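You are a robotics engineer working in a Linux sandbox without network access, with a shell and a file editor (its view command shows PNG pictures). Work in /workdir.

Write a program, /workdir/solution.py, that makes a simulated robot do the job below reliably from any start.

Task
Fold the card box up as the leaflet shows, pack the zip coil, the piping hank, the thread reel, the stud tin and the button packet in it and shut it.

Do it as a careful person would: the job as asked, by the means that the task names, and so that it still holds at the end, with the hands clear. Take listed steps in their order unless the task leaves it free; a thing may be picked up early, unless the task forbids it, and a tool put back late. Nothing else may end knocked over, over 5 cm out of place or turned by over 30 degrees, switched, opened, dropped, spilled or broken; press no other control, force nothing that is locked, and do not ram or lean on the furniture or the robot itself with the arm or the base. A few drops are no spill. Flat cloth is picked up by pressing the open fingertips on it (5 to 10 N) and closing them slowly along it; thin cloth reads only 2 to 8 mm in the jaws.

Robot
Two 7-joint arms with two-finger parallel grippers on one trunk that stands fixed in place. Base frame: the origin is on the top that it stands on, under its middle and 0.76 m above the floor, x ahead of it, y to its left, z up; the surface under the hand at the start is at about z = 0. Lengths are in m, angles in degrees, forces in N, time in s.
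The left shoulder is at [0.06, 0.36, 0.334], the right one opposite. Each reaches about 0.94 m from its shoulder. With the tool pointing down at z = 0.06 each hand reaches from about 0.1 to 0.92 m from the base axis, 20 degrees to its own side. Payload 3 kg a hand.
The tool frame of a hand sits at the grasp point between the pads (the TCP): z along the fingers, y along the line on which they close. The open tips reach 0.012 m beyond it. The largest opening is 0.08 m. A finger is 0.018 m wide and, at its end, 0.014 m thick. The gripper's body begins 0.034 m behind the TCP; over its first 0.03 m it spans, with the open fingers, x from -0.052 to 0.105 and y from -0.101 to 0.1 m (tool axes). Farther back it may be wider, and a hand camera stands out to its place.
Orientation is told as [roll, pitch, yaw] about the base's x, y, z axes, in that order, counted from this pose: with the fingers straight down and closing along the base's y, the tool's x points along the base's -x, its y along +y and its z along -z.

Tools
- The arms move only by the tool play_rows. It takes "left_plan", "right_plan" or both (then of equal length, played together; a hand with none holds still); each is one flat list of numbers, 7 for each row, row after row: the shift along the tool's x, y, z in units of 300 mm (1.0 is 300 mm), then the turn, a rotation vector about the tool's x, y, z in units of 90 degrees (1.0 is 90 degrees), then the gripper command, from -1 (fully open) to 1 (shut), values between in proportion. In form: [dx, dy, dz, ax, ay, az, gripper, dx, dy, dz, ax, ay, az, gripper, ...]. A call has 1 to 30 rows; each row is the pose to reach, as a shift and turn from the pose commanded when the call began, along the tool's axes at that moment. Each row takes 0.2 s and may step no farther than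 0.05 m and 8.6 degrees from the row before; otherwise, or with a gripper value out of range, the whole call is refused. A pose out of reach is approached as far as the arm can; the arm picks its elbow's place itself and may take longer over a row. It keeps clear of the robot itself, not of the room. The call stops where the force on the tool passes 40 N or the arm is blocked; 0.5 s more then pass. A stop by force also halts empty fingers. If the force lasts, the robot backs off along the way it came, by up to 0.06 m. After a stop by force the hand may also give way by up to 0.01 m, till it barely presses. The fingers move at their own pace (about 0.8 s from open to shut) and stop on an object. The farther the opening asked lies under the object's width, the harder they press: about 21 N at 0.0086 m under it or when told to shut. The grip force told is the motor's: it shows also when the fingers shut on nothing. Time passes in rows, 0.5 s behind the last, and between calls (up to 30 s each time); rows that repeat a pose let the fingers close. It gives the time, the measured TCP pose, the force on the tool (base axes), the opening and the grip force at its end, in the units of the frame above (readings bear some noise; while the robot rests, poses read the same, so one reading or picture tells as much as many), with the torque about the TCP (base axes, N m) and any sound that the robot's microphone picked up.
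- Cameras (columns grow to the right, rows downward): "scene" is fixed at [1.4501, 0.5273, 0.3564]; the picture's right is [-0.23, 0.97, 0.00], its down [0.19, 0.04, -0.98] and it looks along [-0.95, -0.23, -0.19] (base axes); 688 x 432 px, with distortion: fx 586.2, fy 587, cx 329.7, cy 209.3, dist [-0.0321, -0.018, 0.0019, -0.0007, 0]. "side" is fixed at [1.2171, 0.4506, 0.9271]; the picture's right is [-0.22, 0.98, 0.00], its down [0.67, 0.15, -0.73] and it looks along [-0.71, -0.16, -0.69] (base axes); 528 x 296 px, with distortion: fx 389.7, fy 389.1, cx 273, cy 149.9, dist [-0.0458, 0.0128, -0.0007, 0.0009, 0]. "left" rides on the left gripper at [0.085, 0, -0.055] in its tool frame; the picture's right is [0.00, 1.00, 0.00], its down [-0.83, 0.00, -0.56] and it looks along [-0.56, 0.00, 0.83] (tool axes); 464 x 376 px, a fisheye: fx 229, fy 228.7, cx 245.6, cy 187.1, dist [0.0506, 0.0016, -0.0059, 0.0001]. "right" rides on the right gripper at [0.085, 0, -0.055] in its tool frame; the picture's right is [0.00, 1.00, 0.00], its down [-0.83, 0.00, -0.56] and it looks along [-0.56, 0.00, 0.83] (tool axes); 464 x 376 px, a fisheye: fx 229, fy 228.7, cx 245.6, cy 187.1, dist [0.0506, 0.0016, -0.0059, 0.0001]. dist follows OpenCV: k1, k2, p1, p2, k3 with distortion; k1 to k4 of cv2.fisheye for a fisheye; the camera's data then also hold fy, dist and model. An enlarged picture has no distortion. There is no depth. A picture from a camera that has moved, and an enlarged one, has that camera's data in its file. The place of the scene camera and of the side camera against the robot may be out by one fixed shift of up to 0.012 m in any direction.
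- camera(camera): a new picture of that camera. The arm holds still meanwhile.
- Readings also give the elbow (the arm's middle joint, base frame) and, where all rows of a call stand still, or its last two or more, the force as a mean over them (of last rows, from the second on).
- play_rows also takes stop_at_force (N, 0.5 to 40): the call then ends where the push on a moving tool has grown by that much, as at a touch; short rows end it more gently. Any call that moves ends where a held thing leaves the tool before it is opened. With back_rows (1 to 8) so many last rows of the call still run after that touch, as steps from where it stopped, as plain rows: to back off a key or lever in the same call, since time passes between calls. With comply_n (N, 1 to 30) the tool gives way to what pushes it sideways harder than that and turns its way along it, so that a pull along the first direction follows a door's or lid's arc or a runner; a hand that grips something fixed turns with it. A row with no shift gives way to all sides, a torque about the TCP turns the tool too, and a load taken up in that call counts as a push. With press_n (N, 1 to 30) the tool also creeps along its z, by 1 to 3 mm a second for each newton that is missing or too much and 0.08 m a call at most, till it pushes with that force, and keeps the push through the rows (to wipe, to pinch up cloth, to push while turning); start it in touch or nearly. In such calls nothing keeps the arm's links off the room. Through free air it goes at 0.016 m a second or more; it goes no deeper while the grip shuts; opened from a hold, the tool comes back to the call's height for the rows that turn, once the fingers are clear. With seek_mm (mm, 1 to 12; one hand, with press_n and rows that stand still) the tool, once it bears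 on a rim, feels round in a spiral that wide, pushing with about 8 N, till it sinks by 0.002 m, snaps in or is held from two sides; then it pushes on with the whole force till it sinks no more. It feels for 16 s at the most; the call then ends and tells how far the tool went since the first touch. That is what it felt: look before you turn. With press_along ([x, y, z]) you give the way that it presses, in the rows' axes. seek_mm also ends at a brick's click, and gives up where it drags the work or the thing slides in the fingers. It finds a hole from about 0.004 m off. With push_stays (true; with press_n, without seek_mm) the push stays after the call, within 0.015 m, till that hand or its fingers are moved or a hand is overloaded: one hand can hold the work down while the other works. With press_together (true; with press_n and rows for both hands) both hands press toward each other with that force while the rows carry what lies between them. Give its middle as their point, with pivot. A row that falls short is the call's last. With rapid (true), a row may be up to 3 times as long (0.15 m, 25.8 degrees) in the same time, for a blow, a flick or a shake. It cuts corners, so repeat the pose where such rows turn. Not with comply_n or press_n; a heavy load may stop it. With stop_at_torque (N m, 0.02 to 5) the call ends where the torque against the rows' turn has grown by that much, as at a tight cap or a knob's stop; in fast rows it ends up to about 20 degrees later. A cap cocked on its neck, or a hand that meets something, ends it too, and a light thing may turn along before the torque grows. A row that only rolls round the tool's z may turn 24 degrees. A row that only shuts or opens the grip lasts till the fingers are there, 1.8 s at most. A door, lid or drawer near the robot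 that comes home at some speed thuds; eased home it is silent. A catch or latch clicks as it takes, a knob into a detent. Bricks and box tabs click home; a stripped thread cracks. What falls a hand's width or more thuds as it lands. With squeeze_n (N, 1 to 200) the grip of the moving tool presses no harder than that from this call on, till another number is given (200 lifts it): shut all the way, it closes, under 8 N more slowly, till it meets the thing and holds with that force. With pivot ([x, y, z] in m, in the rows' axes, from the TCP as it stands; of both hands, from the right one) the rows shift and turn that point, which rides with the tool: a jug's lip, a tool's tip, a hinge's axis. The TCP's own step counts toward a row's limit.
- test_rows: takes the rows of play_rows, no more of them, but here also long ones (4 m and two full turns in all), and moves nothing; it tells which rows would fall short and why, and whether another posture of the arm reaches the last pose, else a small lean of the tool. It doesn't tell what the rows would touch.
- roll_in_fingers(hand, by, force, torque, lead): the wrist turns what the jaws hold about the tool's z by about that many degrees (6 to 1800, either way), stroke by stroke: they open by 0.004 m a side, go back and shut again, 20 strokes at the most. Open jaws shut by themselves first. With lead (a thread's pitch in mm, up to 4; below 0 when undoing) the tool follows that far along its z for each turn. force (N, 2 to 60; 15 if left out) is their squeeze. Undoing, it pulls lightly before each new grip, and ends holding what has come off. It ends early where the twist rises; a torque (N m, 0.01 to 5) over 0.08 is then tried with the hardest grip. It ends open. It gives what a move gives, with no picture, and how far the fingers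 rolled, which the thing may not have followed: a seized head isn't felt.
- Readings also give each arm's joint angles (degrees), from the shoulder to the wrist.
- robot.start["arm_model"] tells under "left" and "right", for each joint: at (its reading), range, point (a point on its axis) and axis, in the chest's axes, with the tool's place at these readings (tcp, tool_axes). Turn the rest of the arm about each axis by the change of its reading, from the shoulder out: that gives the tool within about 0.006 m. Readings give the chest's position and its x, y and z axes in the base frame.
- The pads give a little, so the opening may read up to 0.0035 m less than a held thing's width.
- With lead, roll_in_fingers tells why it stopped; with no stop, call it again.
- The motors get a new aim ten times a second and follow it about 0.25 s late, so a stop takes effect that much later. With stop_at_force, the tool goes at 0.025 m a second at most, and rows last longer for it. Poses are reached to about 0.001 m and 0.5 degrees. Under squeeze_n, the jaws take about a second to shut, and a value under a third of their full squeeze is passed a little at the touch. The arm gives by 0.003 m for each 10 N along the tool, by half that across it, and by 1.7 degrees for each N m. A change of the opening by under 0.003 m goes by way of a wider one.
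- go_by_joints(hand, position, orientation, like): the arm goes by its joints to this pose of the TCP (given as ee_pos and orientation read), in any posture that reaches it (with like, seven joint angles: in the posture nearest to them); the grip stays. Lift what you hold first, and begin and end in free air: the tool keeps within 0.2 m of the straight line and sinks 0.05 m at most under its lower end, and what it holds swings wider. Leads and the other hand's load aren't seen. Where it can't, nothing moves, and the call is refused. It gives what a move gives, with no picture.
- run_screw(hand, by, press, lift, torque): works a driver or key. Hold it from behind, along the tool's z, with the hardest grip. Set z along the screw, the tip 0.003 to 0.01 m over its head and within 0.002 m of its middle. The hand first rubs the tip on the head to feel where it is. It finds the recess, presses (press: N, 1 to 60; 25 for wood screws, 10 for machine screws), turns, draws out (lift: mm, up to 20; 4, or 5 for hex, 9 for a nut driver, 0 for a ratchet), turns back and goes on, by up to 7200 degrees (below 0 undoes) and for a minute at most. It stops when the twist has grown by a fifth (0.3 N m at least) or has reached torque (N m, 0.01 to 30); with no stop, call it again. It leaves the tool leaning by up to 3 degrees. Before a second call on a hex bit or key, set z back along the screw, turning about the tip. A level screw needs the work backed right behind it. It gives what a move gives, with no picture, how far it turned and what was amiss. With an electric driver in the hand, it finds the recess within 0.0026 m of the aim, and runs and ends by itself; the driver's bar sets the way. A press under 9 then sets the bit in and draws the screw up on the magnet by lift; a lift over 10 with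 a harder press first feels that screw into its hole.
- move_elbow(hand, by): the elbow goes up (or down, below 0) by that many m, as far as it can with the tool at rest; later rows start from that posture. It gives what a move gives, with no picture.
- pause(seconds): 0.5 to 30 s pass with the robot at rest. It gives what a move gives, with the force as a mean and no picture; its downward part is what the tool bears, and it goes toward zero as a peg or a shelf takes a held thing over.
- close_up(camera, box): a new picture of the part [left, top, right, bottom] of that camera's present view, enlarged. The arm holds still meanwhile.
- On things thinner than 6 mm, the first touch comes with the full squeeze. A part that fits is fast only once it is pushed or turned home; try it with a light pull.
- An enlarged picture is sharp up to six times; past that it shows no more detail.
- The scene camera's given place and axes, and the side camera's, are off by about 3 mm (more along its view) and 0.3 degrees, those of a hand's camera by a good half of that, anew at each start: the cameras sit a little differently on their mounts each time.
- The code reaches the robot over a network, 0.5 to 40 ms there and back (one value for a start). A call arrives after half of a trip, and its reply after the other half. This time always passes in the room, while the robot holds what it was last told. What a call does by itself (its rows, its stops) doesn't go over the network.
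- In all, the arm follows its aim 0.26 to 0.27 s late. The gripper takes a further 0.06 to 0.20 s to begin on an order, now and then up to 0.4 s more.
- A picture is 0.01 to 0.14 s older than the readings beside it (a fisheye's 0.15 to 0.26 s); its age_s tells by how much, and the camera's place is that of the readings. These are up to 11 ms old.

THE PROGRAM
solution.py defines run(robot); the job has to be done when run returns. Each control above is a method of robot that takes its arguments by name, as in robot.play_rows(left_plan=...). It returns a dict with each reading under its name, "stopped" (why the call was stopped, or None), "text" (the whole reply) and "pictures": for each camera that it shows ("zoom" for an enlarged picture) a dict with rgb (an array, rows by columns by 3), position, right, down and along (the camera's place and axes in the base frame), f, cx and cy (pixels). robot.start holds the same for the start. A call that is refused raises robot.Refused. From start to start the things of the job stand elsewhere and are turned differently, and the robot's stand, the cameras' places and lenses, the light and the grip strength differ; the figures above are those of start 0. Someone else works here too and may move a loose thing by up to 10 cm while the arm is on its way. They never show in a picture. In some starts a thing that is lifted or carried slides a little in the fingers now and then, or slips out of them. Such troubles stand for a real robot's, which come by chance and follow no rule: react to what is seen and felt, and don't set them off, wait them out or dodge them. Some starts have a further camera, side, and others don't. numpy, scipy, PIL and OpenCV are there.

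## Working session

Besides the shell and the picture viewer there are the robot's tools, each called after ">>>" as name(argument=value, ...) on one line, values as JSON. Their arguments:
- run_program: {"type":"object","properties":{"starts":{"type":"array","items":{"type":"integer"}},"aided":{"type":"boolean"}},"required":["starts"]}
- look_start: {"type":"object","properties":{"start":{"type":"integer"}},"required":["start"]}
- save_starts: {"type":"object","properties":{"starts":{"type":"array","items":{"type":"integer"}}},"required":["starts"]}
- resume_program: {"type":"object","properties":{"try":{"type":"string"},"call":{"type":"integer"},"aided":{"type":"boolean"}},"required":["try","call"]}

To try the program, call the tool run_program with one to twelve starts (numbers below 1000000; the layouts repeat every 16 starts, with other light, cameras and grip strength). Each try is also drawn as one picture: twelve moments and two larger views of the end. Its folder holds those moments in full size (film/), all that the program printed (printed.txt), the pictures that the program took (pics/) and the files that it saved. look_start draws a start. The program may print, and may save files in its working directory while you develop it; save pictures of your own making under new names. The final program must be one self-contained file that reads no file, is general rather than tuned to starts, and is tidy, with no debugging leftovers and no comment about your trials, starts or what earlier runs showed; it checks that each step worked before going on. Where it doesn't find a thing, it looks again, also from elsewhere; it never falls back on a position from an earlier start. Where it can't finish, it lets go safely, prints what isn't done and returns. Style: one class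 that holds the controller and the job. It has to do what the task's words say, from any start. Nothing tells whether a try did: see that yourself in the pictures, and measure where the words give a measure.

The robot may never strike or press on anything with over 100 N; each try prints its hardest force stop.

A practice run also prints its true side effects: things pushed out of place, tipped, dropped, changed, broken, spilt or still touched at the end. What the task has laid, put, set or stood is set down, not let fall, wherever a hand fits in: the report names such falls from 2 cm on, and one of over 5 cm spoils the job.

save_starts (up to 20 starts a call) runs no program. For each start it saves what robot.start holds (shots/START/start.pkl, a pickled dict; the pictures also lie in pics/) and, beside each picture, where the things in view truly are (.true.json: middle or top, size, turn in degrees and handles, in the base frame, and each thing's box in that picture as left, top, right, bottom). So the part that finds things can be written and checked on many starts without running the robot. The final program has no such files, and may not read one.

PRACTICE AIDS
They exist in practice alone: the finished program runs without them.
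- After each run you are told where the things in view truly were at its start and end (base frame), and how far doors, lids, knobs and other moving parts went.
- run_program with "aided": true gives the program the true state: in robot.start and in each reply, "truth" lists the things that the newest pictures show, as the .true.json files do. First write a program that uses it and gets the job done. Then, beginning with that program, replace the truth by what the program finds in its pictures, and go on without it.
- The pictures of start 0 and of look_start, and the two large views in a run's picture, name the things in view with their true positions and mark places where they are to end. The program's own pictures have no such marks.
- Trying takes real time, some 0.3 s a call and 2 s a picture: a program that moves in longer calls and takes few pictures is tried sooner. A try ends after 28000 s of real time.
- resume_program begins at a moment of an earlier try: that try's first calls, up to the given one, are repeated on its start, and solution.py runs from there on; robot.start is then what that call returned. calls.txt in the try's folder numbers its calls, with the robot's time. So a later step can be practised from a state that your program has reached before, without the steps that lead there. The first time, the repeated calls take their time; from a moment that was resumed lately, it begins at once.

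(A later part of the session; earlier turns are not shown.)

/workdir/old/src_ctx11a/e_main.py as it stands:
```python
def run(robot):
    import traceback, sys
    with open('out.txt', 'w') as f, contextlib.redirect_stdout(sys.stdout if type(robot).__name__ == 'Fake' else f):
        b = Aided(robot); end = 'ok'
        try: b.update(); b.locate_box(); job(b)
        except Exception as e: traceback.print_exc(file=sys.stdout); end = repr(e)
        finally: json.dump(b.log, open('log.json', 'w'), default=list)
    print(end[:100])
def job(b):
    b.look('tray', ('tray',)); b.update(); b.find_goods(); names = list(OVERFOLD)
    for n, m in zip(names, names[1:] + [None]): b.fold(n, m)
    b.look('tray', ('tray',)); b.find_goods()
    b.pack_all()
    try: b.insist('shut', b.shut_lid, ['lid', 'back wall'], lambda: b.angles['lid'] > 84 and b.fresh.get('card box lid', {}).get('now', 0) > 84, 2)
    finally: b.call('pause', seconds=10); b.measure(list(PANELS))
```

```bash
cd /workdir; tail -n1 w/f/*.txt; cat e_main.py; wc -l src/*.py; cat mk.sh; pgrep -fa fake | head
```

```text
==> w/f/0.txt <==
  slide [   0.285    0.325 -120.   ] -> [ 0.36   0.385 72.   ] room 0.009 cpu=14

==> w/f/1.txt <==
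fold the tuck
_peak, _shut = Aided.peak, Aided.shut_lid
def shut_lid(s):
    s.shuts = getattr(s, 'shuts', 0) + 1; s.peaks = 0
    try: _shut(s)
    finally: s.peaks = -99
def peak(s, plan, cams=None):
    if getattr(s, 'peaks', -99) < 0: return
    _peak(s, plan, cams); s.peaks += 1
    kind = int(s.robot.start['left_ee_pos'][0] * 1e4 + s.robot.start['right_ee_pos'][1] * 1e4) % 5
    if s.shuts == 1 and s.peaks == {0: 3, 1: 4}.get(kind): print('SABOTAGE', kind); raise InterruptedError('test')
Aided.peak, Aided.shut_lid = peak, shut_lid
def run(robot):
    with open('out.txt', 'w', buffering=1) as f, contextlib.redirect_stdout(sys.stdout if type(robot).__name__ == 'Fake' else f):
        b = Aided(robot)
        try: b.run()
        except Exception as e: traceback.print_exc(file=sys.stdout)
        finally: json.dump(b.log, open('log.json', 'w'), default=list)
    if type(robot).__name__ != 'Fake': print(open('out.txt').read().splitlines()[-1][:90])
   227 src/1_arm.py
   457 src/2_card.py
   345 src/3_sight.py
   518 src/4_motion.py
   178 src/5_look.py
   375 src/6_job.py
     2 src/9_run.py
  2102 total
#!/bin/sh
cat src/[1-8]*.py aid.py "$1" > solution.py
3936 xargs -P 2 -I{} sh -c timeout 900 python3 -u fake.py {} > w/f/{}.txt 2>&1
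3937 sh -c timeout 900 python3 -u fake.py 0 > w/f/0.txt 2>&1
3938 sh -c timeout 900 python3 -u fake.py 1 > w/f/1.txt 2>&1
3939 timeout 900 python3 -u fake.py 0
3940 timeout 900 python3 -u fake.py 1
```

```bash
cd /workdir; cat src/6_job.py | sed -n 1,480p
```

```text
    # ----------------------------------------------------------------------------------------------------- folding

    def stop_at(self, point, rotation):
        return dict(zip(("point", "rotation"), self.on_table(point, rotation)))

    def hold_down(self, plan, newtons):
        """Sets the hand that holds the card, and so begins a fold."""
        hand, (spot, facing) = OTHER[plan["hand"]], plan["hold"]["poses"][1]
        point, rotation = self.on_table(spot, facing)
        self.busy += [hand, plan["hand"]]
        if plan["hold"].get("pinch"):
            self.move(hand, dict(point=above(point), rotation=rotation, opening=0.03), point + Z * 0.003, step=0.02, squeeze_n=200)
            self.take(hand)
        else:
            inside = self.on_table(spot * [1, 0.76, 1])[0]
            self.move(hand, dict(point=above(point), rotation=rotation, opening=0), inside + Z * 0.04, inside + Z * 0.01,
                      dict(point=point + Z * 0.005, step=0.01), dict(point=point + Z * 0.002, step=0.004),
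                      dict(point=point - Z * newtons / 8000, step=0.0012), squeeze_n=200)
        if not self.push(hand, -Z, newtons, 0.0008):
            raise InterruptedError("nothing under the hand that holds")

    def poke(self, hand, point, rotation, out, newtons):
        """Sets the fingers against a flap's edge with a force; gives how far the aim then lies from `point`."""
        start = point + out * 0.005
        self.move(hand, dict(point=np.r_[start[:2], self.aim[hand][0][2]], rotation=rotation, opening=0), start + Z * 0.008,
                  dict(point=point + out * 0.004, step=0.003), squeeze_n=200)
        self.move(hand, self.aim[hand][0] + Z * (point - self.pose(hand)[0])[2] - out * 0.005, step=0.0008)
        self.push(hand, -out, newtons, 0.0005, ease=newtons < 5)
        return self.aim[hand][0] - point

    def flap_stops(self, plan, name, angles):
        return [self.stop_at(*flap_pose(self.angles, name, plan["work"]["style"], angle)) for angle in angles]

    def crack_flap(self, plan, name):
        """Lifts a flat flap by friction on its edge, far enough for it to keep a gap that a finger can get under."""
        hand, out = plan["hand"], place_frame(self.place)[0] @ crease(name, self.angles)[2]
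        newtons, top, bow = (14, 28, 0.007) if name == "front wall" else (12.5, 31, 0.002)
        stops = self.flap_stops(plan, name, np.linspace(self.angles[name], top, 13))
        offset = self.poke(hand, stops[0]["point"], stops[0]["rotation"], out, newtons)
        self.move(hand, *[stop["point"] + offset - out * bow * k * k for stop, k in zip(stops, np.linspace(0, 1, 13))][1:])
        print('   crack', (self.force(hand) @ out).round(1))
        self.move(hand, self.aim[hand][0] + out * 0.032, step=0.008)
        self.measure([name], (hand, "scene"))

    def lift_lid(self, ahead):
        """Raises the back wall by lifting the lid by one of its wings."""
        plan = self.stage(lambda: lift_job(self.angles), ahead)
        hand, goal = plan["hand"], OVERFOLD["back wall"]
        self.hold_down(plan, 22)
        angles = np.r_[np.linspace(self.angles["back wall"], goal, 29), np.linspace(goal, 28, 12)]
        stops = [self.stop_at(*lift_pose(self.angles, plan["work"]["wing"], plan["work"]["style"], angle)) for angle in angles]
        self.move(hand, dict(stops[0], point=above(stops[0]["point"]), opening=0.04), stops[0], step=0.025, squeeze_n=200)
        if self.take(hand, squeeze=12) > 0.001:
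            self.move(hand, *stops[1:29])
            self.angles.update(SPRUNG["back wall"])
            self.peak(plan)
            self.move(hand, *stops[29:])

    def fold_flap(self, name, ahead):
        """Breaks a flat flap's crease with a small lift, then gets behind its edge and folds it over."""
        goal = OVERFOLD[name]
        plan = self.stage(lambda: flap_job(straightened(self.angles, name), name), ahead)
        hand, out = plan["hand"], place_frame(self.place)[0] @ crease(name, self.angles)[2]
        self.hold_down(plan, 27)
        for _ in range(4):
            self.angles = straightened(self.angles, name)
            if edge_height(name, self.angles[name]) > 0.002:
                break
            self.crack_flap(plan, name)
        else:
            return
        start = self.angles[name]
        angles = np.r_[np.arange(start, 64, 3.5), np.arange(max(64, start), goal, 6), goal]
        stops = self.flap_stops(plan, name, angles)
        offset = self.poke(hand, stops[0]["point"], stops[0]["rotation"], out, (5 if name in CHAINS else 6) * (start < 25))
        for stop, a in zip(stops, angles):
            stop["point"] += offset * np.interp(a, [64, 90], [1, 0]) - out * np.interp(a - start, [0, 20, 35, 60], [0, 0.0015, 0.0015, 0])
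        self.move(hand, *[stop for stop, a in zip(stops[1:], angles[1:]) if a < 134], step=0.012)
        self.angles.update(SPRUNG[name])
        if goal > 134:
            self.move(hand, *[stop for stop, a in zip(stops, angles) if a >= 134], step=0.001 if name in SIDES else 0.0015)
            self.push(hand, -Z, 15 * (name not in SIDES), 0.001)
        height = self.pose(hand)[0][2]
        back = [stop for stop, a in zip(stops, angles) if a > 55 and (a < 134 or stop["point"][2] > height)][::-2]
        self.move(hand, *back, back[-1]["point"] + out * (0.3 * reach_of(name) if name in CHAINS else 0.008), step=0.01)

    def fold_ear(self, name, ahead):
        """Pinches an ear, turns it well past its place and back."""
        plan = self.stage(lambda: ear_job(self.angles, name), ahead)
        hand, style, goal = plan["hand"], plan["work"]["style"], OVERFOLD[name]
        self.hold_down(plan, 12)
        if name in EARS[:2] or self.angles[name] < 55:
            angles = np.r_[np.linspace((self.angles[name], 85), (goal, 85), 22), np.linspace((goal, 85), (84, 87), 10), [(82, 92)]]
            stops = [self.stop_at(*ear_pose(self.angles, name, style, *pair)) for pair in angles]
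            self.move(hand, dict(stops[0], point=above(stops[0]["point"]), opening=0.06), stops[0], step=0.025, squeeze_n=200)
            if self.take(hand) < 0.001:
                return
            self.move(hand, *stops[1:23])
            self.angles.update(SPRUNG[name])
            self.move(hand, *stops[23:])
            self.release(hand)
        if name in EARS[2:]:
            self.crimp_ear(hand, name, style)

    def crimp_ear(self, hand, name, style):
        """Squeezes a back ear flat against its side. An ear that stayed over the back wall would keep that from rising."""
        behind, ahead, shut = (self.stop_at(*crimp_pose(name, style, *spot)) for spot in ((-0.045, 0.015), (0.031, 0.015), (0.034, 0)))
        self.move(hand, above(self.aim[hand][0], 0.085), dict(behind, point=above(behind["point"], 0.085), opening=0.05),
                  dict(behind, step=0.025), dict(ahead, step=0.008), squeeze_n=200)
        self.move(hand, dict(point=(ahead["point"] + shut["point"]) / 2, opening=0.03, step=0.004), dict(shut, opening=0.012, step=0.004))
        print('   crimp', self.take(hand, 4, 12))
        del self.gripping[hand]
        self.move(hand, dict(opening=0.03), dict(ahead, opening=0.05, step=0.006), dict(behind, step=0.012), squeeze_n=200)

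    def upright_side(self, name):
        """Pinches a side so that it stands upright. While it leans outwards its ear sticks up and blocks the inner wall."""
        plan = self.plan_alone([option([self.on_table(*g["pose"])], g["merit"], grip=g)
                                for g in grip_options(self.angles) if name in g["panels"]], 0.04)
        if plan and self.take_postures(plan["postures"]) and self.confirm_place():
            self.drag(plan["hand"], plan["work"]["grip"], [])
            self.let_go()
            self.measure(SIDES)

    def roll_front(self, ahead):
        """Rolls the inner wall over the ears, squeezes the double wall and presses its tabs into their slots."""
        self.stage(lambda: roll_job(self.angles), ahead, arms=False)
        for side in SIDES:
            self.upright_side(side)
        plan = self.stage(lambda: roll_job(self.angles))
        hand, style = plan["hand"], (plan["work"]["poses"][0][1], plan["work"]["along"])
        self.hold_down(plan, 22)
        first, *path = [dict(self.stop_at(*jaw_pose(*style, x, z, width)), opening=width / 1000, step=0.012 if x > 90 else 0.004)
                        for x, z, width in roll_path(self.angles)]
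        self.move(hand, dict(first, point=above(first["point"]), step=0.04), dict(first, step=0.025), squeeze_n=200)
        if self.angles["wall top"] + self.angles["inner wall"] < 60:
            self.angles.update({"front wall": 45, "wall top": 30, "inner wall": 8})
            self.move(hand, *path[:-5])
            print('   top', self.pose(hand)[0][2], self.force(hand))
            self.peak(plan)
            self.rolls += 1
            if self.pose(hand)[0][2] > 0.0721 + 0.0005 * self.rolls:
                return self.move(hand, *path[-7:1:-1], step=0.012)
            path = path[-5:]
        self.angles.update({"front wall": 50, "wall top": 50, "inner wall": 40})
        with contextlib.suppress(InterruptedError):
            self.move(hand, *path, dict(self.stop_at(*squeeze_pose(*style, 41, 22)), opening=0.041, step=0.002))
            if self.squeeze_front(hand, style):
                self.press_tabs(hand, style)
        self.gripping[hand] = 0.03 if self.locked else 0.08

    def press_tabs(self, hand, style):
        """Presses the double wall down and listens for the tabs' click."""
        self.heard = ""
        with contextlib.suppress(InterruptedError):
            self.grip(hand, 0, 3, squeeze_n=12)
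            self.move(hand, *[self.stop_at(*jaw_pose(*style, 83.5, z, 0)) for z in (22, 9)], step=0.001)
            self.push(hand, -Z, 27, 0.001)
            if "click" not in self.heard:
                self.push(hand, -Z, 35, 0.001)
        if "click" in self.heard:
            self.angles.update(SPRUNG["inner wall"])
            self.locked = True

    def squeeze_front(self, hand, style):
        """Rocks the jaws on the double wall till the tabs have scraped across the floor; tells whether they have."""
        gap = 31.0
        for _ in range(5):
            for tilt, lead in ((22, 3), (22, 6), (22, 6), (15, 1), (7, 1), (0, 1)):
                c, s = np.cos(np.radians(tilt)), np.sin(np.radians(tilt))
                width = (gap + 17.5 * s) / c
                stop = self.stop_at(*squeeze_pose(*style, width - lead * (gap > 12), tilt))
                self.move(hand, dict(stop, opening=max(width - 10, 0) / 1000, step=0.002), {}, squeeze_n=24)
                gap = 1000 * self.readings[f"{hand}_grip_width"] * c - 17.5 * s
                print('%.0f' % gap, end=' ')
            if gap < 10.5:
                return gap > 5
        return False

    # ---------------------------------------------------------------------------------------- packing and shutting

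    def pick_options(self, name, place):
        """Ways to take a thing whose fingers keep clear of the other things, and whose hand keeps clear of the box."""
        (width, length, *_), yaw, options = GOODS[name], self.goods[name][2], []
        point, blocks = np.r_[self.goods[name][:2], 0.004 + GRIP_HEIGHT], dict(enumerate(self.card_blocks(place, [self.angles])))
        for start, play in itertools.product((yaw, yaw + 180) if length else range(0, 360, 15), (0.02, 0.011)):
            rotation = turn(Z, start) @ DOWN
            fingers = finger_points(width + play)
            fingers = point + fingers[fingers[:, 2] > -0.012] @ rotation.T
            room = min([thing_distance(fingers, other, at).min() for other, at in self.goods.items() if other != name] + [0.01])
            if room > 0.001 and (hand_room(np.linspace(point, above(point), 3), rotation, 0.08, blocks) > [0.004, 0.011, 0.011]).all():
                options.append(option([(point, rotation)], room + play, opening=width + play))
        return options

    def plan_pick(self, name, place):
        tray, self.tray = self.tray, (*self.tray[:3], self.tray[3] * [1, 1, 0])
        plan, self.tray = self.plan_alone(self.pick_options(name, place), 0.08, ("left",), place), tray
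        return plan

    def carry_job(self, name):
        return dict(pack_job(self.angles, name, list(self.packed)), needs=functools.partial(self.plan_pick, name))

    def holds(self, name):
        return abs(self.readings["left_grip_width"] + 0.001 - GOODS[name][0]) < 0.006

    def pick_up(self, name, plan):
        """Comes down on a thing, looking on the way whether it is still there, and lifts it; tells whether it has it."""
        planned, rotation = self.goods[name], self.on_table(*plan["work"]["poses"][1])[1]
        self.busy.append("left")
        self.move("left", dict(opening=plan["work"]["opening"]), squeeze_n=200)
        for height in (0.066, 0.004 + GRIP_HEIGHT):
            if not self.find_thing(name, [self.view("left", things=False)], planned, 0.015) or name not in self.goods:
                return False
            twist = (self.goods[name][2] - planned[2] + 90) % 180 - 90
            if norm(self.goods[name][:2] - planned[:2]) > 0.008 or abs(twist) > 12:
                return False
            self.move("left", dict(point=np.r_[self.goods[name][:2], height], rotation=turn(Z, twist) @ rotation), step=0.02,
                      **dict(stop_at_force=8) if height < 0.05 else {})
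        self.take("left", squeeze=20)
        if self.holds(name):
            self.move("left", above(self.aim["left"][0]), step=0.025)
        return self.holds(name)

    def carry(self, name):
        """Brings the thing in the hand over its spot in the box; gives the pose in which to set it down, or None."""
        for _ in range(3):
            plan = self.plan_job(pack_job(self.angles, name, list(self.packed)), self.place)
            with contextlib.suppress(InterruptedError):
                if plan and self.take_postures(plan["postures"]) and self.confirm_place():
                    return self.stop_at(*plan["work"]["poses"][1])
        return None

    def pack(self, name):
        """Takes a thing from the tray and sets it down in the box, or back on the tray if it can't get there."""
        self.stage(lambda: self.carry_job(name), [functools.partial(self.carry_job, other) for other in self.goods if other != name], False)
        plan = self.plan_pick(name, self.place)
        if plan is None or not self.take_postures(plan["postures"]):
            return
        seen, source = False, self.stop_at(*plan["work"]["poses"][1])
        with contextlib.suppress(InterruptedError):
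            if self.pick_up(name, plan):
                goal = self.carry(name)
                if goal is None:
                    self.take_postures(plan["postures"])
                    goal = dict(point=np.r_[self.aim["left"][0][:2], source["point"][2]])
                with contextlib.suppress(InterruptedError):
                    if self.holds(name):
                        self.move("left", dict(goal, point=above(goal["point"])), goal["point"] + Z * 0.045, step=0.02)
                        self.move("left", goal["point"] - Z * 0.001, step=0.004, stop_at_force=4)
                self.let_go()
                seen = self.find_thing(name, [self.view("left", things=False)], goal["point"], 0.025)
        if not seen:
            self.let_go()
            self.find_goods(list(self.goods))

    def pack_all(self):
        """Packs the middle of the box first, then what lies nearest to the left arm, whose hand leans over the rest."""
        def rank(name):
            spot = self.on_table(np.r_[GOODS[name][3], 0])[0]
            return not self.pick_options(name, self.place), name != "thread reel", norm(spot - FOOT["left"])

        self.find_tray(self.find_goods(list(self.goods)), self.tray_place)
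        for _ in range(4 * len(GOODS)):
            if self.goods:
                name = min(self.goods, key=rank)
                print("pack the", name)
                with contextlib.suppress(InterruptedError):
                    self.pack(name)
                self.let_go()
            elif self.all_packed():
                self.tray[3][2] = 0.013
                return
        raise RuntimeError("it didn't manage to pack everything")

    def all_packed(self):
        self.hover(HANDS, self.place, 0.2)
        self.measure()
        hand = min(HANDS, key=lambda h: norm(self.pose(h)[0] - self.on_table(0.17 * Z)[0]))
        views = [self.view(hand, things=False)]
        missing = [name for name in GOODS if not self.find_thing(name, views, self.whereabouts(name), 0.025)]
        if missing:
            self.find_goods(missing)
        return not self.goods

    def shut_move(self, plan, part, spots, step, **options):
        """Takes the hand that does the "work" on the lid, or the one that has to "hold", through spots."""
        hand = plan["hand"] if part == "work" else OTHER[plan["hand"]]
        self.move(hand, *[self.stop_at(*shut_pose(plan[part]["style"], *spot)) for spot in spots], step=step, **options)

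    def shut_lid(self):
        """One hand raises the lid and lowers it, or backs out if it jams; the other one braces the box."""
        plan = self.stage(lambda: shut_job(self.angles))
        self.busy += [plan["hand"], OTHER[plan["hand"]]]
        path, go = raising_path(self.angles), functools.partial(self.shut_move, plan)
        for hand in HANDS:
            self.move(hand, dict(opening=0.08), squeeze_n=200)
        go("hold", BRACING[:1], 0.025)
        go("hold", BRACING[1:], 0.004)
        go("work", path[:1], 0.025)
        go("work", path[1:12], 0.008)
        go("work", path[12:20], 0.012)
        self.angles.update({"back wall": 40, "lid": 18})
        try:
            go("work", path[20:], 0.003, stop_at_force=25)
            self.peak(plan)
            if norm(self.force(plan["hand"])) > 14:
                raise InterruptedError("a wing sits on a wall")
            self.lower_lid(plan)
        except InterruptedError:
            go("work", path[19::-1], 0.01)

    def lower_lid(self, plan):
        """Lowers the lid while the other hand keeps the tuck behind the inner wall, and presses it home."""
        hand, go = plan["hand"], functools.partial(self.shut_move, plan)
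        go("hold", [(TUCKING[0][0], *BRACING[0][1:]), TUCKING[0]], 0.015)
        go("work", [hook_spot(lid) for lid in (54, 60, 65)], 0.004)
        self.peak(plan)
        go("hold", TUCKING[1:], 0.005)
        for lid, ease in ((72, 0), (77, 0), (81, 3), (84, 6), (86, 9), (88, 13)):
            go("hold", [(TUCKING[-1][0] + ease, *TUCKING[-1][1:])], 0.001)
            go("work", [hook_spot(lid)], 0.001)
            print('   tuck', lid, self.force(hand), self.force(OTHER[hand]))
        go("hold", [(TUCKING[0][0] - 15, *TUCKING[-1][1:])], 0.01)
        go("work", [hook_spot(90, -91)], 0.001)
        self.push(hand, -Z, 16, 0.001)
        self.peak(plan)
        self.angles.update({"back wall": 88, "lid": 93, "tuck": 86})
        self.move(hand, self.aim[hand][0] + self.aim[hand][1] @ Z * -0.02, step=0.003)

    # ----------------------------------------------------------------------------------------------------- the job

    def insist(self, task, work, panels, lack):
        """Works at a step, lets go and looks, until it lacks no more degrees; after two tries a few may be lacking."""
        for tolerance in (0, 0, 4, 7, 10, 12):
            if lack() <= tolerance:
                return
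            if tolerance < 12:
                print(task)
                with contextlib.suppress(InterruptedError):
                    work()
                self.let_go()
                self.measure(panels)
        raise RuntimeError(f"it didn't manage to {task}")

    def fold(self, name):
        """Folds a panel; the place for it is chosen with an eye to the step that follows."""
        following, folded = dict(itertools.pairwise(OVERFOLD)).get(name), lambda: {**self.angles, **SPRUNG[name]}
        ahead = [lambda: fold_job(folded(), following) if following else shut_job(folded())]
        special = {"inner wall": self.roll_front, "back wall": self.lift_lid}
        work = special.get(name) or functools.partial(self.fold_ear if name in EARS else self.fold_flap, name)
        lack = {"inner wall": lambda: 90 * (not self.locked), "back wall": lambda: 3 * (LEAST[name] - lid_slope(self.angles))}
        self.insist(f"fold the {name}", lambda: work(ahead), list(SPRUNG[name]), lack.get(name, lambda: LEAST[name] - self.angles[name]))

    def shut(self):
        def attempt():
            self.fold("back wall")
            with contextlib.suppress(InterruptedError):
                self.shut_lid()
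            self.let_go()
            if self.angles["lid"] > 80:
                self.hover(HANDS, self.place, 0.25)
            self.call("pause", seconds=3)

        self.insist("shut the lid", attempt, ["back wall"], lambda: 5 * (174 - self.angles["back wall"] - self.angles["lid"]))

    def run(self):
        steps = [("finding the things", self.survey), *((f"folding the {name}", functools.partial(self.fold, name)) for name in OVERFOLD),
                 ("packing", self.pack_all), ("shutting the lid", self.shut)]
        try:
            while steps:
                steps[0][1]()
                del steps[0]
            print("The box is folded, packed and shut.")
        except (RuntimeError, InterruptedError, self.robot.Refused) as trouble:
            self.let_go()
            print(f"Stopped: {trouble}. Not done:", ", ".join(step for step, _ in steps))
```

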